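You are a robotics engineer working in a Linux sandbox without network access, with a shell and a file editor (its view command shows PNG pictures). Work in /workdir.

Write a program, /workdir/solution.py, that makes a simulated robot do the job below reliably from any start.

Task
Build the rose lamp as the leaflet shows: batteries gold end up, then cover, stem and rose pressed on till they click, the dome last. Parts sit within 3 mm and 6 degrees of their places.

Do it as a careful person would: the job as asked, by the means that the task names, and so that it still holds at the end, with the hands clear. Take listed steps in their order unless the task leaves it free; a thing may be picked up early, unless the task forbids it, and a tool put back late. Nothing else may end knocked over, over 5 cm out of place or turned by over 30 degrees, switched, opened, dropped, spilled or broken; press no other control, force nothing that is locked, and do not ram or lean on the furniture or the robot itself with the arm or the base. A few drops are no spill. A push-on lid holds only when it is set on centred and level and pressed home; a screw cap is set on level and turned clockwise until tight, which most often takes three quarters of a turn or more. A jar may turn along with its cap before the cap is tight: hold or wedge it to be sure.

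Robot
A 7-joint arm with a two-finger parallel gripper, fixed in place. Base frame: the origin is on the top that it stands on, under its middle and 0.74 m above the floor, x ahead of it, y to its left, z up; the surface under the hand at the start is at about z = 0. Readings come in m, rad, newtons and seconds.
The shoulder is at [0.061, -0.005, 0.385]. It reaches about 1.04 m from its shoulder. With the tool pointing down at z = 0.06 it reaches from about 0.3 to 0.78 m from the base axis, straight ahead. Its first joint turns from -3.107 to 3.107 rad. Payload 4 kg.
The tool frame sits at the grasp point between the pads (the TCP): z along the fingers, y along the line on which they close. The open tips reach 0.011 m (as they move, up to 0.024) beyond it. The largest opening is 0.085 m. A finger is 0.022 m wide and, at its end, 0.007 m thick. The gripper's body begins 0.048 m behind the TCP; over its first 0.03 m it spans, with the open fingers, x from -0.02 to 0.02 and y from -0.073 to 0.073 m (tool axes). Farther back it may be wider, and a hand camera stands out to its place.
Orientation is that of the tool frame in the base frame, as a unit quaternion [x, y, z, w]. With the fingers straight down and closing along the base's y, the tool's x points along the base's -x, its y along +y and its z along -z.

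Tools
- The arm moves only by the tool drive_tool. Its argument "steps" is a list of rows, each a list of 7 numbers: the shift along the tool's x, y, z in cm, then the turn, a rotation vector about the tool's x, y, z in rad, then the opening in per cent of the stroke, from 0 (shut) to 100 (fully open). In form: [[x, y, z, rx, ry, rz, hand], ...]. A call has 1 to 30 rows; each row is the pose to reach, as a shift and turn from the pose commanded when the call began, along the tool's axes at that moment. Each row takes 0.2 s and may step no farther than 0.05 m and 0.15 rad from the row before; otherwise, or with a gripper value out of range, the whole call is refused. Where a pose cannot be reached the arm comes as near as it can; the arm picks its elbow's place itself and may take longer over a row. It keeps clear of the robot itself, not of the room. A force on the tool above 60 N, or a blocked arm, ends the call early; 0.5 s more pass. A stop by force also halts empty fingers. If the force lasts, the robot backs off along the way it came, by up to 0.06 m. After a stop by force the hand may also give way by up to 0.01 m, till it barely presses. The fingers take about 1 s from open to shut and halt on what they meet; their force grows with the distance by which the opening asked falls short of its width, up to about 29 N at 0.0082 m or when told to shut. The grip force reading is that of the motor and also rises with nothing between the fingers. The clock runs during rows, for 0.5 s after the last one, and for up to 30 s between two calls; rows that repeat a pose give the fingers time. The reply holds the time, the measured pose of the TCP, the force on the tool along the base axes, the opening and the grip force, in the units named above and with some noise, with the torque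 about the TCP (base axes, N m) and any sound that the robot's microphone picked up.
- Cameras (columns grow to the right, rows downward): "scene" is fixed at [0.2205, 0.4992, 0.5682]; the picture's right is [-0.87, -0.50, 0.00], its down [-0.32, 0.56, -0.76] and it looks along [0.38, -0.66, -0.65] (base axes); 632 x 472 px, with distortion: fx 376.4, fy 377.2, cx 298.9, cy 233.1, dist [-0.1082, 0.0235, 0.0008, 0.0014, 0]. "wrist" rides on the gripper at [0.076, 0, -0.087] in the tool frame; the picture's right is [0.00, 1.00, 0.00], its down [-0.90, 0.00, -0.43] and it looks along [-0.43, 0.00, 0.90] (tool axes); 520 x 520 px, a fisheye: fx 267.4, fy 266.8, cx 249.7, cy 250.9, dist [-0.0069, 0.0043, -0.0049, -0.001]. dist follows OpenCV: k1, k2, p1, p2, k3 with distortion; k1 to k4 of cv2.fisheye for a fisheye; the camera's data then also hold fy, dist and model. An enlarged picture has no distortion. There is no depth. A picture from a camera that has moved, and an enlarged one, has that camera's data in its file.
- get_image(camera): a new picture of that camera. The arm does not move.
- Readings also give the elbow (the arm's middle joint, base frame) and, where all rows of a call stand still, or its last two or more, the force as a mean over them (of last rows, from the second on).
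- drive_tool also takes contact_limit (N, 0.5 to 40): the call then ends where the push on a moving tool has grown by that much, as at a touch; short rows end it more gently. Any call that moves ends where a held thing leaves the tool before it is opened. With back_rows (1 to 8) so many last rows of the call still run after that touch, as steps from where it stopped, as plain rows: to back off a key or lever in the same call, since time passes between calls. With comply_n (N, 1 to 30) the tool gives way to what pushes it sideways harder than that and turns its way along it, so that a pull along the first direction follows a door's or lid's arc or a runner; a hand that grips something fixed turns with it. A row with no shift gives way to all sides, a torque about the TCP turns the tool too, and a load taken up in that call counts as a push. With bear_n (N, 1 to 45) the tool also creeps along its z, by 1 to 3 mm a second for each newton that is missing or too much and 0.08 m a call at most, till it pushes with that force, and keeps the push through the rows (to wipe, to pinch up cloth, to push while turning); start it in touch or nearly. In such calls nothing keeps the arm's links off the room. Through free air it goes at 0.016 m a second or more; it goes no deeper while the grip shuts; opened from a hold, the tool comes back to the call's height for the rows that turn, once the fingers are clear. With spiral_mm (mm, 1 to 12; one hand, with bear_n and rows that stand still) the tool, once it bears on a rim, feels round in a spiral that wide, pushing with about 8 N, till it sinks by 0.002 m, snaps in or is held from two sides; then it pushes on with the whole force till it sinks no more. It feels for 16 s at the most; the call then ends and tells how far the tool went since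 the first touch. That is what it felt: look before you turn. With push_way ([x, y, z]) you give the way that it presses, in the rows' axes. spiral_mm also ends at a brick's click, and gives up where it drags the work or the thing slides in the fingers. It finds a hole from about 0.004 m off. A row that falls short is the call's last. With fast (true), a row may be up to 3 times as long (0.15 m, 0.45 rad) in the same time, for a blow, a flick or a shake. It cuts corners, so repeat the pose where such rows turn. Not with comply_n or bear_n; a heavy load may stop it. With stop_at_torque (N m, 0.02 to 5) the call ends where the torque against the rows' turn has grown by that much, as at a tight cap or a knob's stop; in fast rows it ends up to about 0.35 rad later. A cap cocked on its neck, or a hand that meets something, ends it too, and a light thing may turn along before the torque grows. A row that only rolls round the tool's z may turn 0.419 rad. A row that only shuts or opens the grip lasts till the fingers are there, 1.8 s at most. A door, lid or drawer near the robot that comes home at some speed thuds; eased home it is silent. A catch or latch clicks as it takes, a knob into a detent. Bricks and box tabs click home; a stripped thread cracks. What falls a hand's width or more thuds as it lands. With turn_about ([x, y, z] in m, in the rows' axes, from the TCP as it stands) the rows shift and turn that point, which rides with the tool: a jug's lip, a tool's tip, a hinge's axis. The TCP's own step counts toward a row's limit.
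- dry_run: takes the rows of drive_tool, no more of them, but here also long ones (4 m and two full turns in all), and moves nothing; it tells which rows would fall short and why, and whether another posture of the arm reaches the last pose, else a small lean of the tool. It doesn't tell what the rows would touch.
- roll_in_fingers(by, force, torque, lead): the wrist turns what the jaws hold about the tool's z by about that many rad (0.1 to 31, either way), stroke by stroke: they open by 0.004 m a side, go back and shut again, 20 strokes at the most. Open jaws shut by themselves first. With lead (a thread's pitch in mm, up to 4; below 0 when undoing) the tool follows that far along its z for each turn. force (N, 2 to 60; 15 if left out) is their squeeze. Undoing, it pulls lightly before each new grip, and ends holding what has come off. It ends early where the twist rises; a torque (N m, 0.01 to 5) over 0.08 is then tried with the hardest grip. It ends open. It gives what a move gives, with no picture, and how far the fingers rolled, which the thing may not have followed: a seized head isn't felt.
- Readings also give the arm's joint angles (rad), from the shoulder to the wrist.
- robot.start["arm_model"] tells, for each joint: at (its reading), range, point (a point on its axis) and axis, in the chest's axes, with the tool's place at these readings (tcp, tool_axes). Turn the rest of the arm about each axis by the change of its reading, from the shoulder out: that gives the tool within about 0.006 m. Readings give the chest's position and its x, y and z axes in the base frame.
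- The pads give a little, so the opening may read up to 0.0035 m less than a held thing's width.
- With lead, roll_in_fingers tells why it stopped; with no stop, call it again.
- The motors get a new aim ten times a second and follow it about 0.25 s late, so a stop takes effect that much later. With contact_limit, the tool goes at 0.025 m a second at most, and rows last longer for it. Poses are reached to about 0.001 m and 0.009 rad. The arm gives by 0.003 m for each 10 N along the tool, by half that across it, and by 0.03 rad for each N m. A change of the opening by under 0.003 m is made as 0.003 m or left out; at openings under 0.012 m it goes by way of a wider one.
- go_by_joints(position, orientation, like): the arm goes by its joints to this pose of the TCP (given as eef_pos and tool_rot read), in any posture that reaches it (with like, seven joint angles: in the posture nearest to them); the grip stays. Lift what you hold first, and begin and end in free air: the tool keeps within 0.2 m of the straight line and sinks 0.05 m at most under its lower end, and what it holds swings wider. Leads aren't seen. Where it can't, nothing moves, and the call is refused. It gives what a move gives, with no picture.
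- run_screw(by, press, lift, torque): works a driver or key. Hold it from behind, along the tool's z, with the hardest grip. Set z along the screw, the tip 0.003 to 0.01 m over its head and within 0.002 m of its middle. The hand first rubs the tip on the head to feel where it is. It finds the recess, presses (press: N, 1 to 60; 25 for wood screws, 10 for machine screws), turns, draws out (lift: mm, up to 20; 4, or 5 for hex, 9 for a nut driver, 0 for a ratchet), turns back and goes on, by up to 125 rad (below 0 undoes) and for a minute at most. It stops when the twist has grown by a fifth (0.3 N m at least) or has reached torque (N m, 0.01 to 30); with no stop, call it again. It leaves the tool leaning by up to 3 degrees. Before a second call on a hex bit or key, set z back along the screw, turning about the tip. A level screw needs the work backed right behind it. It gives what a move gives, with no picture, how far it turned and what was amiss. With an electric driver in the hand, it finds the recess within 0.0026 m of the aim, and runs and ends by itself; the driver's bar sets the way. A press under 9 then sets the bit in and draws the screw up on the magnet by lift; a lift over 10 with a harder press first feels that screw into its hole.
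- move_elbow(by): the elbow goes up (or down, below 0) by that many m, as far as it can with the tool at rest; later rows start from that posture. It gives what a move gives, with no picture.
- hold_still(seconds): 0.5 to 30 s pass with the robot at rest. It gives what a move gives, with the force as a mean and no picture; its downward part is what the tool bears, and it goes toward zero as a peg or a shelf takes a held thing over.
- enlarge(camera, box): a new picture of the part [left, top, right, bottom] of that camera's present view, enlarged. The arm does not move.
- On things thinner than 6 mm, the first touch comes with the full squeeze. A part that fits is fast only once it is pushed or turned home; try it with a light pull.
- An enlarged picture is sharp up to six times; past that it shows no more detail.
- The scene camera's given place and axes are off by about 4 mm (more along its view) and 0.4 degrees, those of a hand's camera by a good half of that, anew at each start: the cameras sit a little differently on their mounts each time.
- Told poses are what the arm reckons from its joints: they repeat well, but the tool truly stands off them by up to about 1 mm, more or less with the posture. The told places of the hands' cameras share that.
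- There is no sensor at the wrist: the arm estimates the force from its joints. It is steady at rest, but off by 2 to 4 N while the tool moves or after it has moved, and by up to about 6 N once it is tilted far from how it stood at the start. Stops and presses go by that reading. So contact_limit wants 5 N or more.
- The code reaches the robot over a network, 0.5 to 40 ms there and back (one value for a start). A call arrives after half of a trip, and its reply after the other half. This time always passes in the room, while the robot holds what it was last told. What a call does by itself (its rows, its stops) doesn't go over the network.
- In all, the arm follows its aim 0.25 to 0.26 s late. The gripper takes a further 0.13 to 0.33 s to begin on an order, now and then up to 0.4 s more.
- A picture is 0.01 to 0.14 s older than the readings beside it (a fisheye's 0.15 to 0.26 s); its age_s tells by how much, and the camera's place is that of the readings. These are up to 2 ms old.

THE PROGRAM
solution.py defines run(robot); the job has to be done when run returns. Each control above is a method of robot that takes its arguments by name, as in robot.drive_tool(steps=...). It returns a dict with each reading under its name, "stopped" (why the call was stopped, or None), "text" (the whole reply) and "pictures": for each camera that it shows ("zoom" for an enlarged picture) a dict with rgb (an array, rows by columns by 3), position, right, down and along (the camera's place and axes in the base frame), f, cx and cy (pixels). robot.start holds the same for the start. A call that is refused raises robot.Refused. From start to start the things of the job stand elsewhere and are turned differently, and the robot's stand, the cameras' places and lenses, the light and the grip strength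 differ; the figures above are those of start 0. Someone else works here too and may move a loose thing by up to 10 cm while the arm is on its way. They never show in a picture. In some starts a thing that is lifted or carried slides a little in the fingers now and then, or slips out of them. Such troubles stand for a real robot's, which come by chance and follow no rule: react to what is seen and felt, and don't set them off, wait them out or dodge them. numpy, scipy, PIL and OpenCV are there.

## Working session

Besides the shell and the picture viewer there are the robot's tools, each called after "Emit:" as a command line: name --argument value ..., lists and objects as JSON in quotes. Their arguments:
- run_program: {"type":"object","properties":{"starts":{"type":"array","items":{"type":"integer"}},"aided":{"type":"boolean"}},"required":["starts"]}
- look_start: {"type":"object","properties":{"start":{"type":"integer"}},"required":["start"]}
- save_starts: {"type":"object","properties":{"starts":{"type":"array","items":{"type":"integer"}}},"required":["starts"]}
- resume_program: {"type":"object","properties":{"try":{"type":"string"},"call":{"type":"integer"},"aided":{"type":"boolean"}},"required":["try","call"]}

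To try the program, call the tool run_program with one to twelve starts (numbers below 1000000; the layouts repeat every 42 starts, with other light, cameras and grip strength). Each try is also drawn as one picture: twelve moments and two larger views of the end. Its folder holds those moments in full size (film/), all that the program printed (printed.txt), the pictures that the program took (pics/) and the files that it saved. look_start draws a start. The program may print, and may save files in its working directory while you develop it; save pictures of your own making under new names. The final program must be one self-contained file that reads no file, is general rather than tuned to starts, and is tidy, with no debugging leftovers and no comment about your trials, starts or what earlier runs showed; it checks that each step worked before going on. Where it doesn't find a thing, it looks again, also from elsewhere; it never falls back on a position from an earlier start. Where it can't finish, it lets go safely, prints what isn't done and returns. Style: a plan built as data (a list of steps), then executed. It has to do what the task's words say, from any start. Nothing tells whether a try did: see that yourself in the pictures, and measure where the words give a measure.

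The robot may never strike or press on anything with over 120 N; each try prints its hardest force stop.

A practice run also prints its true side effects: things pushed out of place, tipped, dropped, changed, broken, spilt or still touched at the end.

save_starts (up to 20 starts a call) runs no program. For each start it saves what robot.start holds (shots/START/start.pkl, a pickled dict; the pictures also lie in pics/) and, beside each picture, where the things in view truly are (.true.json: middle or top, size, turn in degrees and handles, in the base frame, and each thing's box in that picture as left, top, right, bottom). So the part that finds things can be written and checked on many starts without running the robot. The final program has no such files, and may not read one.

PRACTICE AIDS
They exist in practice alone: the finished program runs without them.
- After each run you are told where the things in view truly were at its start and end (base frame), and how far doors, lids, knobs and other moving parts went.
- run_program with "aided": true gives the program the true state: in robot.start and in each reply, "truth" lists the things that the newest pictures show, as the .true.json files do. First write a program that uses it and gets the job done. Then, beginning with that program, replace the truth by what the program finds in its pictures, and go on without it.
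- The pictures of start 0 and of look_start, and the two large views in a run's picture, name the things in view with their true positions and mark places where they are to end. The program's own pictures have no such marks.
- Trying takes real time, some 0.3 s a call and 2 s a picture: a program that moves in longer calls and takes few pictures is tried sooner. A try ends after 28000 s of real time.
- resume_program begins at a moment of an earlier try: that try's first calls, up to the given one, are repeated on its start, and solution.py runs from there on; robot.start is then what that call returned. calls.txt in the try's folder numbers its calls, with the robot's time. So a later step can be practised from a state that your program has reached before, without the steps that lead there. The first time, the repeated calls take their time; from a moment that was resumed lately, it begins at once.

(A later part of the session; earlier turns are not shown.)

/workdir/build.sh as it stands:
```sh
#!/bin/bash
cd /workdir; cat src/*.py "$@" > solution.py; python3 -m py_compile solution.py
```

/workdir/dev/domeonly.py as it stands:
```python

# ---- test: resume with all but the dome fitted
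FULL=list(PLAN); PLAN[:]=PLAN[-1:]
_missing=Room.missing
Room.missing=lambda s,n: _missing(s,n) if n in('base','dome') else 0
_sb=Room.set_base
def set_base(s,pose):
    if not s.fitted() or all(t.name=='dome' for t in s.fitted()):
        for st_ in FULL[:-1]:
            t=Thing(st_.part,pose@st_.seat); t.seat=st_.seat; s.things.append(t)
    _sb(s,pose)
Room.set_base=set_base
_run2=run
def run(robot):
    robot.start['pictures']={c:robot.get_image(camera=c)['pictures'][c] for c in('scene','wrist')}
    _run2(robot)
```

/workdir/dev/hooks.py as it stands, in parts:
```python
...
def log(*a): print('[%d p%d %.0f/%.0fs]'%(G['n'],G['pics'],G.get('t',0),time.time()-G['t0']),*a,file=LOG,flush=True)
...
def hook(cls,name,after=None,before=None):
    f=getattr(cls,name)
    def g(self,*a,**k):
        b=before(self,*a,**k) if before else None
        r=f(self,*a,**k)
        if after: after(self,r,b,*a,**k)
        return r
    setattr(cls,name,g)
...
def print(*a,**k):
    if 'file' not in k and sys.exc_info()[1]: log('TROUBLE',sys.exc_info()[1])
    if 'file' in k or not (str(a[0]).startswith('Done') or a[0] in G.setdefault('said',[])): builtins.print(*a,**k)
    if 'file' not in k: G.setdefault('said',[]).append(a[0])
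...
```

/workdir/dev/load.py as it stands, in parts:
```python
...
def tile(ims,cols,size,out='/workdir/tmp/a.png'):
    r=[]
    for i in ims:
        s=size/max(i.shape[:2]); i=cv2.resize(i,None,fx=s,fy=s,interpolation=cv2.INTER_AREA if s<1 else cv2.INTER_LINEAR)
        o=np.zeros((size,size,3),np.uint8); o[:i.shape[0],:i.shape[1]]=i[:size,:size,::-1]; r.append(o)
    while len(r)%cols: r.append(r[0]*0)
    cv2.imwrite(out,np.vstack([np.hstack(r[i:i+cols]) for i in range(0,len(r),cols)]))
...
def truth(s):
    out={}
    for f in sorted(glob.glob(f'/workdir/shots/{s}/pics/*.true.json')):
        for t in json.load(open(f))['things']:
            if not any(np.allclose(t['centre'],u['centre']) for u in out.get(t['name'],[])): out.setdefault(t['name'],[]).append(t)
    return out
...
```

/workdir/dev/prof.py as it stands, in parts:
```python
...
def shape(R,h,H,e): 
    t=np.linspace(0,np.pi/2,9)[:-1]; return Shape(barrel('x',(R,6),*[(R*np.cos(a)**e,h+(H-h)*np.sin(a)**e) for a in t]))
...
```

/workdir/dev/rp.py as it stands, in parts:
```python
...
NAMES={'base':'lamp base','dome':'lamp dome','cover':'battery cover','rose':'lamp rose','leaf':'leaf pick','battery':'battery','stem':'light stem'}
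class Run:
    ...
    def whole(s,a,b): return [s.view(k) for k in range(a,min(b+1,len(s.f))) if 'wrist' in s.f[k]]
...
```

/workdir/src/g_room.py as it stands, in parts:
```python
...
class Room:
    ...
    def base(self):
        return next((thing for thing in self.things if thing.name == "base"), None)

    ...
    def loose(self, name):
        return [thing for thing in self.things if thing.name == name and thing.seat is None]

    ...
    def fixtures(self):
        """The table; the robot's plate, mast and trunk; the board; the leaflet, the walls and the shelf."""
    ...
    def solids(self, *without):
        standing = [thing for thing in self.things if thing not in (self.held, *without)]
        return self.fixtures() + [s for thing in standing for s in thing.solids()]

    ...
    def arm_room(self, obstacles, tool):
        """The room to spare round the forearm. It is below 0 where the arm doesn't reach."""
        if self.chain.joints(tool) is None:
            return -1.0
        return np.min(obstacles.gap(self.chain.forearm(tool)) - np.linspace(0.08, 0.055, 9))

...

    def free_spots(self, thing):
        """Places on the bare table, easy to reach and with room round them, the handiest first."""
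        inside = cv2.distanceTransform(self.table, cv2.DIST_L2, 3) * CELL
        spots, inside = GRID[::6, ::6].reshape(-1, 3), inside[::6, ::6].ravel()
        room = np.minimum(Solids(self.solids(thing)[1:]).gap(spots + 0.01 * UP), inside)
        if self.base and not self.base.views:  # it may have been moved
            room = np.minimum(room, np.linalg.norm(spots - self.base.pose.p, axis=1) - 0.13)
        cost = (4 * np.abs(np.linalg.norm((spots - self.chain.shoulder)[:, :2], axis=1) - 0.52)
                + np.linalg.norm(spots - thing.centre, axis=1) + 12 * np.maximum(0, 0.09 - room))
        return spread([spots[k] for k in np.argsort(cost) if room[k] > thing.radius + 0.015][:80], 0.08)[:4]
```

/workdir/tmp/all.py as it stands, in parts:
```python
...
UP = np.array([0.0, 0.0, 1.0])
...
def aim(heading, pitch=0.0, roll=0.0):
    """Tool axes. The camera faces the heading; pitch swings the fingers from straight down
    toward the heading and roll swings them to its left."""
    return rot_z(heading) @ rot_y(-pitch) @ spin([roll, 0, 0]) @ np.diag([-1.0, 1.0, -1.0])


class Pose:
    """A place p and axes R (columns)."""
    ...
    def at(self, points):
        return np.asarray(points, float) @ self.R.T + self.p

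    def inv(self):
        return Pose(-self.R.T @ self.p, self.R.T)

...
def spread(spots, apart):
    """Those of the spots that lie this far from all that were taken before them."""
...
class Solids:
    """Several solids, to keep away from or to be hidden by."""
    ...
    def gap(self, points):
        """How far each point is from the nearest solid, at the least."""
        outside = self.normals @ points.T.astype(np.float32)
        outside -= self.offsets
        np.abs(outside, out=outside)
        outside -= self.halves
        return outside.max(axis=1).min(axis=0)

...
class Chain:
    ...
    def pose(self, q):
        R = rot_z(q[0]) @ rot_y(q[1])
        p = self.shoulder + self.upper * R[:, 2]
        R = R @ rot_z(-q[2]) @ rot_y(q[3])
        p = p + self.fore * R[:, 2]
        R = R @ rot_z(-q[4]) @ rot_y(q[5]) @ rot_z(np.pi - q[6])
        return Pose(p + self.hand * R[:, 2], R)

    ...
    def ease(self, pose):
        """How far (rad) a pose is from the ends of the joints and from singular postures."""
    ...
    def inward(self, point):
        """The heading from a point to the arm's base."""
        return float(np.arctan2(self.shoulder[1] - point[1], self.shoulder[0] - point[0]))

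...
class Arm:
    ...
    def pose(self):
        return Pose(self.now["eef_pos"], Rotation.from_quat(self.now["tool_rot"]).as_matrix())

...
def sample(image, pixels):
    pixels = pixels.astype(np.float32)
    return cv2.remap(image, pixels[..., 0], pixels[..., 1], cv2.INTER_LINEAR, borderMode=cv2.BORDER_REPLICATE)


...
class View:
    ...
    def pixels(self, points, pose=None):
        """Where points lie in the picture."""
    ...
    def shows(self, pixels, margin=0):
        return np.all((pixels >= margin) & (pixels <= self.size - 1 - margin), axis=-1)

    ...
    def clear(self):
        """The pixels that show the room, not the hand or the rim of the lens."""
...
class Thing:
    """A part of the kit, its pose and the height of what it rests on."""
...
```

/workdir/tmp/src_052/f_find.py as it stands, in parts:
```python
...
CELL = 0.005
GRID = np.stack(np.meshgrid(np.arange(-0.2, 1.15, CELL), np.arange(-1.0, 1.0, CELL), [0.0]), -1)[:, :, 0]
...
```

```bash
cd /workdir/dev; sed -n '/^def top_view/,/^def find_board/p;/^def find_table/,/^def /p' ../src/f_find.py; grep -n "^GRID\|^CELL" ../src/*.py; cat > tmap.py <<'E'
from rp import *
ims=[]
for name in ['057_start353','053_start353','053_start343','053_start346','049_start340','053_start342','053_start347','049_start335']:
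    R=Run(name)
    if name.startswith('057'): R.f=R.f[1:]; 
    room=R.room(); vs=R.whole(1,3)
    acc=np.zeros(GRID.shape,np.float32); n=np.zeros(GRID.shape[:2])
    for v in vs:
        px=v.pixels(GRID); ok=v.shows(px)*(sample(v.clear().astype(np.float32),px)>0.5); acc+=ok[...,None]*sample(v.rgb,px); n+=ok
    im=(acc/np.maximum(n,1)[...,None]).astype(np.uint8).copy()
    cs,_=cv2.findContours(room.table,cv2.RETR_LIST,cv2.CHAIN_APPROX_NONE); cv2.drawContours(im,cs,-1,(255,0,0),1)
    th=Thing('dome',Pose([0.35,0.1,0]))
    for s in room.free_spots(th):
        i=np.unravel_index(np.argmin(np.linalg.norm(GRID-s,axis=2)),n.shape); cv2.circle(im,(int(i[1]),int(i[0])),5,(0,0,255),2)
    c=room.leaflet.inv().at(GRID[room.table>0]); print(name,c.min(0),c.max(0))
    ims.append(im)
tile(ims,4,400)
E
python3 tmap.py
```

```text
def find_table(views):
    """The cells of the grid that belong to the table's top."""
    wood = cv2.morphologyEx((map_of(views, "table") > 0.5).astype(np.uint8), cv2.MORPH_CLOSE, np.ones((3, 3)))
    borders, _ = cv2.findContours(wood, cv2.RETR_EXTERNAL, cv2.CHAIN_APPROX_NONE)
    return cv2.fillPoly(np.zeros_like(wood), sorted(borders, key=cv2.contourArea)[-1:], 1)


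def find_leaflet(views, table, board):
../src/f_find.py:5:CELL = 0.005
../src/f_find.py:6:GRID = np.stack(np.meshgrid(np.arange(-0.2, 1.15, CELL), np.arange(-1.0, 1.0, CELL), [0.0]), -1)[:, :, 0]
057_start353 [-0.51 -0.59  0.  ] [0.76  0.185 0.   ]
053_start353 [-0.51  -0.585  0.   ] [0.775 0.195 0.   ]
053_start343 [-0.495 -0.585  0.   ] [0.735 0.195 0.   ]
053_start346 [-0.505 -0.59   0.   ] [0.725 0.2   0.   ]
049_start340 [-0.515 -0.595  0.   ] [0.655 0.2   0.   ]
053_start342 [-0.5091 -0.601   0.    ] [0.7389 0.1945 0.    ]
053_start347 [-0.5303 -0.5904  0.    ] [0.6152 0.1909 0.    ]
049_start335 [-0.5233 -0.5904  0.    ] [0.6718 0.1909 0.    ]
```

View /workdir/tmp/a.png

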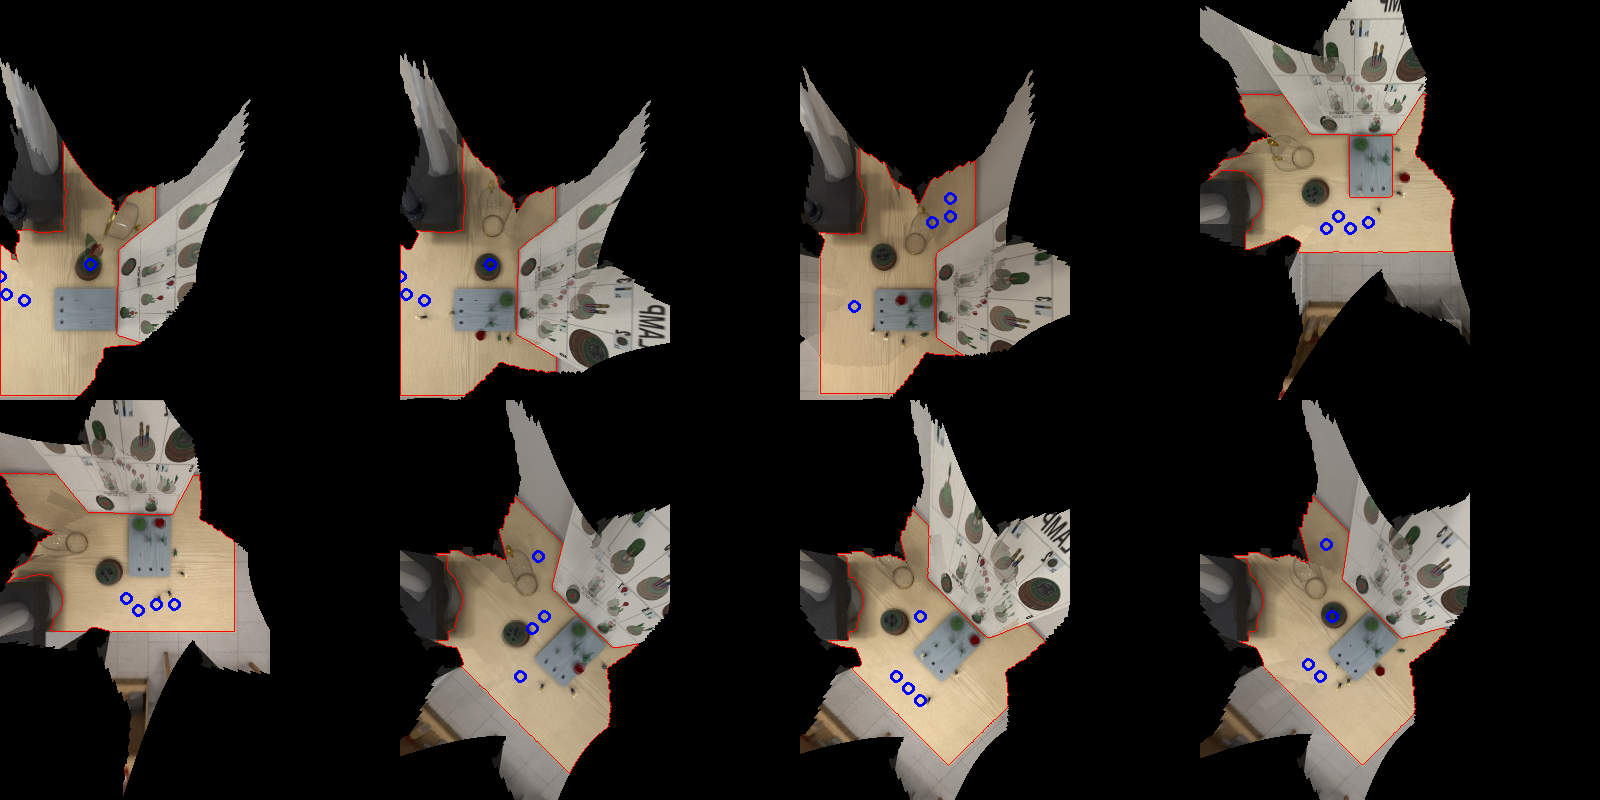

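```bash
cd /workdir; python3 - <<'E'
p='src/f_find.py'; s=open(p).read()
old='''    borders, _ = cv2.findContours(wood, cv2.RETR_EXTERNAL'''
new='''    wood[[0, -1]] = wood[:, [0, -1]] = 0  # where the grid ends, the table may end too
    borders, _ = cv2.findContours(wood, cv2.RETR_EXTERNAL'''
assert s.count(old)==1; open(p,'w').write(s.replace(old,new))
p='src/g_room.py'; s=open(p).read()
old=s[s.index('    def free_spots('):]
new='''    def free_spots(self, thing):
        """Places on the bare table, easy to reach from above and with room round them, the handiest first."""
        def in_reach(spot):
            over = Pose(spot + (thing.length + 0.02) * UP, aim(self.chain.inward(spot)))
            return self.chain.ease(over) > 0.15 and self.arm_room(Solids(self.fixtures()), over) > 0.01

        inside = cv2.distanceTransform(self.table, cv2.DIST_L2, 3) * CELL
        spots, inside = GRID[::6, ::6].reshape(-1, 3), inside[::6, ::6].ravel()
        room = np.minimum(Solids(self.solids(thing)[1:]).gap(spots + 0.01 * UP), inside)
        if self.base and not self.base.views:  # it may have been moved
            room = np.minimum(room, np.linalg.norm(spots - self.base.pose.p, axis=1) - 0.13)
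        cost = (4 * np.abs(np.linalg.norm((spots - self.chain.shoulder)[:, :2], axis=1) - 0.52)
                + np.linalg.norm(spots - thing.centre, axis=1) + 12 * np.maximum(0, 0.09 - room))
        roomy = [spots[k] for k in np.argsort(cost) if room[k] > thing.radius + 0.015]
        return spread([*filter(in_reach, roomy)][:80], 0.08)[:4]
'''
open(p,'w').write(s.replace(old,new))
E
cd dev; cat > tspots.py <<'E'
from rp import *
from multiprocessing import Pool
def old_spots(self,thing):
    inside = cv2.distanceTransform(self.table, cv2.DIST_L2, 3) * CELL
    spots, inside = GRID[::6, ::6].reshape(-1, 3), inside[::6, ::6].ravel()
    room = np.minimum(Solids(self.solids(thing)[1:]).gap(spots + 0.01 * UP), inside)
    cost = (4 * np.abs(np.linalg.norm((spots - self.chain.shoulder)[:, :2], axis=1) - 0.52)
            + np.linalg.norm(spots - thing.centre, axis=1) + 12 * np.maximum(0, 0.09 - room))
    return spread([spots[k] for k in np.argsort(cost) if room[k] > thing.radius + 0.015][:80], 0.08)[:4]
def job(name):
    R=Run(name); room=R.room()
    if not os.path.exists(f'/workdir/shots/{R.s%42}'): return name
    T=truth(R.s%42); out=[name]
    for n,N in NAMES.items():
        for t in T.get(N,[]):
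            th=Thing(n,Pose([0,0,0])); th.pose=Pose(np.array(t['centre'])-th.length/2*UP); th.views=[1]; room.things.append(th)
    for th in room.things:
        if th.name in('stem','rose','dome') or th is room.loose('battery')[0]:
            t=time.time(); a=room.free_spots(th); t=time.time()-t; b=old_spots(room,th)
            out.append('%s %d/%d%s %.1fs'%(th.name,len(a),len(b),'' if len(a)==len(b) and np.allclose(a,b) else '*',t))
    return ' '.join(out)
names=[os.path.basename(x) for x in sorted(glob.glob('/workdir/runs/053_*')+glob.glob('/workdir/runs/049_*')+glob.glob('/workdir/runs/047_*'))]
with Pool(2) as p: print(*p.map(job,names),sep='\n')
E
OMP_NUM_THREADS=1 python3 tspots.py
```

```text
047_start318 dome 4/4 0.1s rose 4/4 0.3s battery 4/4 0.3s stem 4/4 0.3s
047_start319 dome 4/4 0.2s rose 4/4 0.3s battery 4/4 0.4s stem 4/4 0.3s
047_start320 dome 4/4 0.1s rose 4/4 0.4s battery 4/4 0.4s stem 4/4 0.4s
047_start321 dome 3/4* 0.1s rose 4/4 0.3s battery 4/4 0.3s stem 4/4 0.4s
047_start322 dome 4/4* 0.1s rose 4/4 0.3s battery 4/4 0.3s stem 4/4* 0.3s
047_start323 dome 3/4* 0.1s rose 4/4 0.2s battery 4/4 0.2s stem 4/4* 0.3s
047_start324 dome 4/4 0.1s rose 4/4 0.2s battery 4/4 0.3s stem 4/4 0.3s
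047_start325
047_start326
047_start327
047_start328
047_start329
049_start330
049_start331
049_start332
049_start333
049_start334
049_start335
049_start336 dome 4/4 0.1s rose 4/4 0.3s battery 4/4 0.3s stem 4/4 0.3s
049_start337 dome 4/4 0.1s rose 4/4 0.2s battery 4/4 0.3s stem 4/4 0.3s
049_start338 dome 4/4 0.1s rose 4/4 0.3s battery 4/4 0.3s stem 4/4 0.3s
049_start339 dome 4/4* 0.1s rose 4/4* 0.3s battery 4/4 0.3s stem 4/4 0.4s
049_start340 dome 4/4 0.1s rose 4/4 0.3s battery 4/4 0.3s stem 4/4 0.4s
049_start341 dome 4/4 0.1s rose 4/4 0.4s battery 4/4 0.4s stem 4/4 0.4s
053_start342 dome 4/4* 0.1s rose 4/4 0.3s battery 4/4 0.4s stem 4/4* 0.3s
053_start343 dome 4/4 0.1s rose 4/4 0.3s battery 4/4 0.3s stem 4/4 0.4s
053_start344 dome 4/4 0.1s rose 4/4 0.2s battery 4/4 0.3s stem 4/4 0.3s
053_start345 dome 4/4* 0.2s rose 4/4* 0.3s battery 4/4 0.3s stem 4/4 0.3s
053_start346 dome 4/4 0.1s rose 4/4 0.3s battery 4/4 0.3s stem 4/4 0.3s
053_start347 dome 2/4* 0.1s rose 4/4 0.2s battery 4/4 0.3s stem 4/4 0.3s
053_start348 dome 4/4* 0.1s rose 4/4 0.3s battery 4/4 0.3s stem 4/4* 0.3s
053_start349 dome 4/4 0.1s rose 4/4 0.3s battery 4/4 0.4s stem 4/4 0.4s
053_start350 dome 4/4* 0.1s rose 4/4 0.3s battery 4/4 0.3s stem 4/4 0.3s
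053_start351 dome 4/4* 0.1s rose 4/4 0.2s battery 4/4 0.3s stem 4/4 0.3s
053_start352 dome 4/4 0.1s rose 4/4 0.3s battery 4/4 0.3s stem 4/4 0.2s
053_start353 dome 0/4* 0.0s rose 4/4* 0.1s battery 4/4* 0.2s stem 4/4* 0.2s
```

```bash
cd /workdir; ./build.sh dev/hooks.py dev/domeonly.py
```

```text
(no output)
```

Emit:
resume_program --try "053_start353" --call 815 --aided true

```text
start 353: the program ran to its end; ended at 1702 s after 238 calls; force stops 0; side effects: none; picture: runs/058_start353/film.png
truly, at the start (base frame, m): lamp base middle [0.237, 0.337, 0.02], turned 71.0 degrees; battery middle [-0.075, 0.579, 0.025], turned 114.0 degrees; battery middle [0.066, 0.558, 0.025], turned 118.0 degrees; battery middle [0.337, 0.687, 0.025], turned 158.0 degrees; leaf pick middle [0.25, 0.605, 0.042], turned -90.0 degrees; leaf pick middle [0.25, 0.545, 0.042], turned -90.0 degrees; lamp dome middle [0.263, 0.13, 0.072], turned -120.0 degrees; battery cover middle [0.32, 0.5, 0.037], turned -90.0 degrees; light stem middle [0.293, 0.683, 0.006], turned 84.0 degrees; lamp rose middle [0.201, 0.663, 0.02], turned -107.0 degrees; rose lamp leaflet middle [0.484, 0.46, 0.133], turned -89.0 degrees; lamp parts board middle [0.22, 0.545, 0.009], turned -90.0 degrees
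truly, at the end (base frame, m): lamp base middle [0.237, 0.337, 0.02], turned 71.0 degrees; leaf pick middle [0.25, 0.374, 0.058], turned 71.0 degrees; leaf pick middle [0.225, 0.301, 0.058], turned 70.0 degrees; lamp dome middle [0.237, 0.338, 0.099], turned 94.0 degrees; battery cover middle [0.237, 0.337, 0.053], turned -51.0 degrees; lamp rose middle [0.238, 0.336, 0.115], turned -109.0 degrees; rose lamp leaflet middle [0.484, 0.46, 0.133], turned -89.0 degrees; lamp parts board middle [0.22, 0.545, 0.009], turned -90.0 degrees
```

```bash
cd /workdir; grep -E "drag|measure dome|TROUBLE|pick dome|put down|hold share|seated|found.*dome\[|thud|blocked" runs/058_start353/log.txt | cut -c1-175 | head -40
```

```text
[51 p13 1390/62s]   measure dome False floor 0.0 share 0.11 err[-83.8  92.5  19.5] tilt 0/90 yaw 0/-73.0 
[86 p21 1434/94s]   measure dome True floor 0.0 share 0.57 err[-0.3 -0.5 -2.1] tilt 88/90 yaw 18/-73.0 
[86 p21 1434/94s]   found 12 ['dome[391 171  50]'] missing []
[102 p23 1453/106s]   measure dome True floor 0.0 share 0.52 err[-0.3 -0.3 -2.1] tilt 88/90 yaw 18/-73.0 
[102 p23 1453/109s]   drag dome [377.2 175.8  89.5] [  6.2 -18.9 -98. ] [-100.    0.    0.] axis [94.9 31.3  3.4]
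[118 p23 1496/125s]   dragged [-0.2  1.  59.4]
[130 p27 1514/139s]   measure dome True floor 0.0 share 0.58 err[-0.4 -1.2 -2.1] tilt 88/90 yaw 19/-72.0 
[130 p27 1514/139s]   pick dome w20 c1.1 lean 15 roll -15 ease 0.23 op 36 to [-50. 620.   0.]
[154 p28 1553/156s]   put down c2.5 lean 90 roll -0 ease 0.46 op 36 [-50. 620.   0.] [0. 0. 1.]
[157 p29 1555/170s]    hold share 0.64 best 0.64 moved [1.  0.8 0.3] rot [0.  0.4 0.3] err[-2.2  0.3 -2.7] tilt 1/1 yaw 180/42.0
[185 p34 1609/198s]   measure dome True floor 0.0 share 0.59 err[-0.3 -0.4 -0.5] tilt 0/0 yaw -0/42.0 
[185 p34 1609/198s]   pick dome w20 c0.3 lean 10 roll 0 ease 0.25 op 36 to [237.1 337.3  27. ]
[202 p36 1639/216s]    hold share 0.49 best 0.49 moved [-1.9 -0.9  2.7] rot [ 0.4 -1.3 -0. ] err[-0.3 -0.9 -1.1] tilt 1/1 yaw 54/94.0
[207 p38 1649/227s]    hold share 0.50 best 0.56 moved [ 0.4  0.  -0.3] rot [0. 0. 0.] err[-0.1 -0.4 -0.8] tilt 0/0 yaw 54/94.0
[217 p40 1671/244s]    hold share 0.36 best 0.54 moved [-1.2  0.3  0.9] rot [-0.1 -0.6  0. ] err[-1.  -1.5 -1.7] tilt 1/0 yaw 54/94.0
[235 p44 1698/263s]   seated 1.0 -1.2 0.2 shares 0.49 0.68 err[-0.3  0.2 -1.7] tilt 0/0 yaw 0/94.0
```

```bash
cd /workdir; cat > dev/rosewatch.py <<'E'

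def watch(tag):
    def f(s,r,b,*a,**k):
        arm=G['arm']; t=arm.robot.r.get_image(camera='scene')['truth']
        x=[u for u in t if u['name'] in('lamp rose','light stem','lamp dome')]
        log('WATCH',tag,1000*arm.pose.p,[(u['name'][-4:],[round(1000*c,1) for c in u['centre']],u['tilt'],u['yaw']) for u in x])
    return f
hook(Scout,'find_fixtures',watch('fixtures'),watch('before').__call__ and (lambda s: watch('start')(s,0,0)))
hook(Builder,'drag',watch('drag'),lambda s,*a: watch('predrag')(s,0,0))
hook(Builder,'pick',watch('pick'),lambda s,*a: watch('prepick')(s,0,0))
hook(Builder,'put_down',watch('put'),lambda s,*a: watch('preput')(s,0,0))
hook(Builder,'hover',watch('hover'))
hook(Builder,'insert',watch('insert'))
E
./build.sh dev/hooks.py dev/domeonly.py dev/rosewatch.py
```

```text
(no output)
```

Emit:
resume_program --try "053_start353" --call 815 --aided true

```text
start 353: the program ran to its end; ended at 1716 s after 251 calls; force stops 0; side effects: none; picture: runs/059_start353/film.png
truly, at the start (base frame, m): lamp base middle [0.237, 0.337, 0.02], turned 71.0 degrees; battery middle [-0.075, 0.579, 0.025], turned 114.0 degrees; battery middle [0.066, 0.558, 0.025], turned 118.0 degrees; battery middle [0.337, 0.687, 0.025], turned 158.0 degrees; leaf pick middle [0.25, 0.605, 0.042], turned -90.0 degrees; leaf pick middle [0.25, 0.545, 0.042], turned -90.0 degrees; lamp dome middle [0.263, 0.13, 0.072], turned -120.0 degrees; battery cover middle [0.32, 0.5, 0.037], turned -90.0 degrees; light stem middle [0.293, 0.683, 0.006], turned 84.0 degrees; lamp rose middle [0.201, 0.663, 0.02], turned -107.0 degrees; rose lamp leaflet middle [0.484, 0.46, 0.133], turned -89.0 degrees; lamp parts board middle [0.22, 0.545, 0.009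], turned -90.0 degrees
truly, at the end (base frame, m): lamp base middle [0.237, 0.337, 0.02], turned 71.0 degrees; leaf pick middle [0.25, 0.374, 0.058], turned 71.0 degrees; leaf pick middle [0.225, 0.301, 0.058], turned 70.0 degrees; lamp dome middle [0.237, 0.337, 0.099], turned 112.0 degrees; battery cover middle [0.237, 0.337, 0.053], turned -51.0 degrees; lamp rose middle [0.237, 0.338, 0.113], turned -107.0 degrees; rose lamp leaflet middle [0.484, 0.46, 0.133], turned -89.0 degrees; lamp parts board middle [0.22, 0.545, 0.009], turned -90.0 degrees
```

```bash
cd /workdir; grep -E "WATCH|drag|TROUBLE|pick dome|put down|seated|thud|blocked" runs/059_start353/log.txt | cut -c1-235 | head -40
```

```text
[0 p0 0/3s] WATCH start [432.9 225.8 176.5] [('dome', [391.0, 172.0, 52.0], 90, -73.0), ('rose', [238.0, 338.0, 113.0], 1, -108.0)]
[11 p3 1321/13s] WATCH fixtures [ 77.9 499.  289.6] [('dome', [391.0, 172.0, 52.0], 90, -73.0), ('stem', [237.0, 338.0, 82.0], 1, 125.0), ('rose', [238.0, 338.0, 113.0], 1, -108.0)]
[108 p23 1470/120s] WATCH predrag [433.  225.5 176. ] [('dome', [391.0, 172.0, 52.0], 90, -73.0), ('rose', [238.0, 338.0, 113.0], 1, -107.0)]
[108 p23 1470/120s]   drag dome [377.  176.4  92. ] [  6.  -18.9 -98. ] [-100.    0.    0.] axis [95.4 30.1 -0. ]
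[116 p23 1504/130s]   dragged [ 0.  -0.3 57. ]
[116 p23 1504/131s] WATCH drag [277.  176.1 149. ] [('dome', [295.0, 166.0, 52.0], 90, -73.0), ('rose', [238.0, 338.0, 113.0], 1, -107.0)]
[129 p27 1523/147s] WATCH prepick [333.4 216.3 147.2] [('dome', [295.0, 166.0, 52.0], 90, -73.0), ('stem', [237.0, 337.0, 82.0], 0, 125.0), ('rose', [238.0, 338.0, 113.0], 1, -107.0)]
[129 p27 1523/147s]   pick dome w20 c1.2 lean 15 roll -15 ease 0.27 op 36 to [-50. 620.   0.]
[152 p28 1553/160s] WATCH pick [354.9 188.5 106.6] [('dome', [295.0, 166.0, 92.0], 90, -72.0), ('stem', [237.0, 337.0, 82.0], 0, 125.0), ('rose', [238.0, 338.0, 113.0], 1, -107.0)]
[156 p28 1565/167s] WATCH preput [-33.8 615.7 296.2] [('dome', [-48.0, 621.0, 232.0], 1, 49.0), ('stem', [237.0, 337.0, 82.0], 0, 125.0), ('rose', [238.0, 338.0, 113.0], 1, -107.0)]
[156 p28 1565/167s]   put down c2.6 lean 90 roll 0 ease 0.42 op 36 [-50. 620.   0.] [0. 0. 1.]
[167 p29 1594/193s] WATCH put [-34.3 615.  174.1] [('dome', [-49.0, 620.0, 72.0], 0, 49.0), ('stem', [237.0, 337.0, 82.0], 0, 125.0), ('rose', [238.0, 338.0, 113.0], 1, -107.0)]
[186 p34 1620/212s] WATCH prepick [-49.8 619.7 202. ] [('dome', [-49.0, 620.0, 72.0], 0, 49.0), ('stem', [237.0, 337.0, 82.0], 0, 125.0), ('rose', [238.0, 338.0, 113.0], 1, -107.0)]
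[186 p34 1620/212s]   pick dome w20 c0.3 lean 10 roll 0 ease 0.25 op 36 to [237.  337.4  27. ]
[200 p35 1646/222s] WATCH pick [-45.8 620.8 192. ] [('dome', [-49.0, 621.0, 112.0], 0, 49.0), ('stem', [237.0, 337.0, 82.0], 0, 125.0), ('rose', [238.0, 338.0, 113.0], 1, -107.0)]
[214 p39 1672/250s] WATCH hover [237.5 338.4 290.8] [('dome', [237.0, 337.0, 211.0], 1, 111.0), ('stem', [237.0, 337.0, 82.0], 0, 125.0), ('rose', [238.0, 338.0, 113.0], 1, -107.0)]
[221 p41 1691/268s] WATCH hover [238.  338.8 190.6] [('dome', [238.0, 338.0, 111.0], 1, 111.0), ('stem', [237.0, 337.0, 82.0], 0, 125.0), ('rose', [238.0, 338.0, 113.0], 1, -107.0)]
[223 p41 1697/274s] WATCH insert [237.9 338.9 178.9] [('dome', [237.0, 337.0, 99.0], 0, 111.0), ('stem', [237.0, 337.0, 82.0], 0, 125.0), ('rose', [237.0, 338.0, 113.0], 1, -107.0)]
[235 p44 1712/288s]   seated 0.9 -1.0 0.1 shares 0.54 0.67 err[-0.5 -0.2 -1.5] tilt 0/0 yaw 0/112.0
```

```bash
cd /workdir && ./build.sh && wc -l solution.py && awk 'length>120' solution.py; cat src/*.py > tmp/plain.py; python3 tmp/unused.py; diff tmp/final_052.py solution.py
```

```text
2162 solution.py
unused def run
no doc __init__ 13
912a913
>     wood[[0, -1]] = wood[:, [0, -1]] = 0  # where the grid ends, the table may end too
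1203c1204,1205
<         """A clear way in one hop or else in two, by a place nearer to the arm's base. None where there is none."""
---
>         """A clear way in one hop or else in two, by a place nearer to the arm's base. None where there is none.
>         To get out from under the shelf, the first of two hops may stay below the lowest height."""
1210c1212
<                 first = self.hop(start, via, opening, lowest)
---
>                 first = self.hop(start, via, opening, lowest) or self.hop(start, via, opening, 0.0)
1249c1251,1255
<         """Places on the bare table, easy to reach and with room round them, the handiest first."""
---
>         """Places on the bare table, easy to reach from above and with room round them, the handiest first."""
>         def in_reach(spot):
>             over = Pose(spot + (thing.length + 0.02) * UP, aim(self.chain.inward(spot)))
>             return self.chain.ease(over) > 0.15 and self.arm_room(Solids(self.fixtures()), over) > 0.01
> 
1257c1263,1264
<         return spread([spots[k] for k in np.argsort(cost) if room[k] > thing.radius + 0.015][:80], 0.08)[:4]
---
>         roomy = [spots[k] for k in np.argsort(cost) if room[k] > thing.radius + 0.015]
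>         return spread([*filter(in_reach, roomy)][:80], 0.08)[:4]
1264a1272
> Drag = namedtuple("Drag", "above tool opening shift")  # the tool's poses over the part and on it
1401c1409,1410
<         for heading, length in product(np.arange(16) * np.pi / 8, (0.03, 0.06, 0.09)):
---
>         lengths = (0.05, 0.1, 0.15, 0.2) if thing.toppled else (0.03, 0.06, 0.09)
>         for heading, length in product(np.arange(16) * np.pi / 8, lengths):
1409a1419,1420
>                 if thing.toppled:
>                     cost += not Planner(room, Thing(thing.name, thing.pose.moved(shift)), thing).next_move(None)
1413,1415c1424,1426
<     def drag(self):
<         """The two tool poses between which the shut fingertips, resting on the part, draw it out, or None."""
<         room, thing = self.room, self.thing
---
>     def tips_on_top(self):
>         """Tool poses with the shut fingertips on the part's top."""
>         thing = self.thing
1418d1428
<         tools = []
1420,1421c1430,1446
<             R = rot_z(room.chain.inward(thing.middle)) @ rot_y(lean) @ aim(turn)
<             tools.append(Pose(thing.middle * [1, 1, 0] + (top + PAD * abs(lean)) * UP - tip_reach(0) * R[:, 2], R))
---
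>             R = rot_z(self.room.chain.inward(thing.middle)) @ rot_y(lean) @ aim(turn)
>             yield Pose(thing.middle * [1, 1, 0] + (top + PAD * abs(lean)) * UP - tip_reach(0) * R[:, 2], R)
> 
>     def tips_astride(self):
>         """Tool poses with the open fingertips astride a toppled dome, which then can't roll from under them."""
>         dome = self.thing.pose
>         heading, above = np.arctan2(dome.axis[1], dome.axis[0]), np.sqrt(0.052 ** 2 - (STROKE / 2) ** 2)
>         leans = sorted(product((0, 0.2, -0.2, 0.4, -0.4), repeat=2), key=np.linalg.norm)
>         for (pitch, roll), height, turn in product(leans, (0.06, 0.025), (0, np.pi)):
>             R = aim(heading + turn, pitch, roll)
>             yield Pose(dome.at(height * UP) - (above + PAD * abs(pitch) + tip_reach(STROKE)) * R[:, 2], R)
> 
>     def drag(self):
>         """How the fingertips, resting on the part, can draw it out, or None."""
>         room = self.room
>         tools, opening = (self.tips_astride(), STROKE) if self.thing.toppled else (self.tips_on_top(), 0.0)
>         hop = HOP + tip_reach(0) - tip_reach(opening)
1423,1425c1448,1450
<             way = [tool.moved(share * shift + height * UP) for share in (0, 0.5, 1) for height in (0, HOP)]
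<             if all(room.chain.ease(pose) > 0.1 and room.clearance(self.obstacles, pose, 0.0) > 0 for pose in way):
<                 return tool, tool.moved(shift)
---
>             way = [tool.moved(share * shift + height * UP) for share in (0, 0.5, 1) for height in (0, hop)]
>             if all(room.chain.ease(pose) > 0.1 and room.clearance(self.obstacles, pose, opening) > 0 for pose in way):
>                 return Drag(tool.raised(hop), tool, opening, shift)
1536c1561
<         for again in (False, True):
---
>         for again in (False, True) if views else ():
1770c1795
<         way = thing.name != "dome" and Planner(room, thing).drag()
---
>         way = (thing.toppled or thing.name != "dome") and Planner(room, thing).drag()
1773c1798
<         self.drag(thing, *way)
---
>         self.drag(thing, way)
1775,1781c1800,1806
<     def drag(self, thing, start, end):
<         """Draws a part along with the shut fingertips on top of it."""
<         arm, shift = self.arm, end.p - start.p
<         self.room.drags.append(shift)
<         self.scout.travel(start.raised(HOP))
<         arm.grip(0.0)
<         arm.feel(start.raised(-0.01), 5, 0.001)
---
>     def drag(self, thing, way):
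>         """Draws a part along with the fingertips resting on it."""
>         arm = self.arm
>         self.room.drags.append(way.shift)
>         self.scout.travel(way.above)
>         arm.grip(way.opening)
>         arm.feel(way.tool.raised(-0.01), 5, 0.001)
1783,1784c1808,1809
<         arm.bear(6, line(arm.pose, arm.pose.moved(shift), 0.004))
<         thing.pose, thing.views = thing.pose.moved(shift), []
---
>         arm.bear(6, line(arm.pose, arm.pose.moved(way.shift), max(0.004, np.linalg.norm(way.shift) / 29)))
>         thing.pose, thing.views = thing.pose.moved(way.shift), []
1842c1867,1869
<         thing.pose = poses[np.argmax(np.subtract(shares, [0.0] + doubts))]
---
>         seen = np.array([1 + len(thing.kind.shape.outline(view, pose)[0]) for pose in poses])
>         weights = np.minimum(2 * seen / seen[0], 1)  # a guess that leaves little to be seen proves little
>         thing.pose = poses[np.argmax(weights * shares - ([0.0] + doubts))]
1964,1965c1991,1992
<         arm, thing = self.arm, self.room.held
<         floor = BOARD_TOP * self.room.may_rest(move.end.p, BOARD_TOP)
---
>         arm, room, thing = self.arm, self.room, self.room.held
>         floor = BOARD_TOP * room.may_rest(move.end.p, BOARD_TOP)
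1968a1996,1997
>         if room.clearance(Solids(room.solids()), tool, arm.opening) < -0.006:
>             raise Trouble("the %s has turned in the fingers" % thing.name)
```

```bash
cd /workdir && cp solution.py tmp/final_059.py && rm -rf tmp/src_059 && cp -r src tmp/src_059 && python3 -c "import ast;ast.parse(open('solution.py').read())" && grep -n "open(\|pickle\|truth\|imwrite\|savez" solution.py | head
```

```text
(no output)
```

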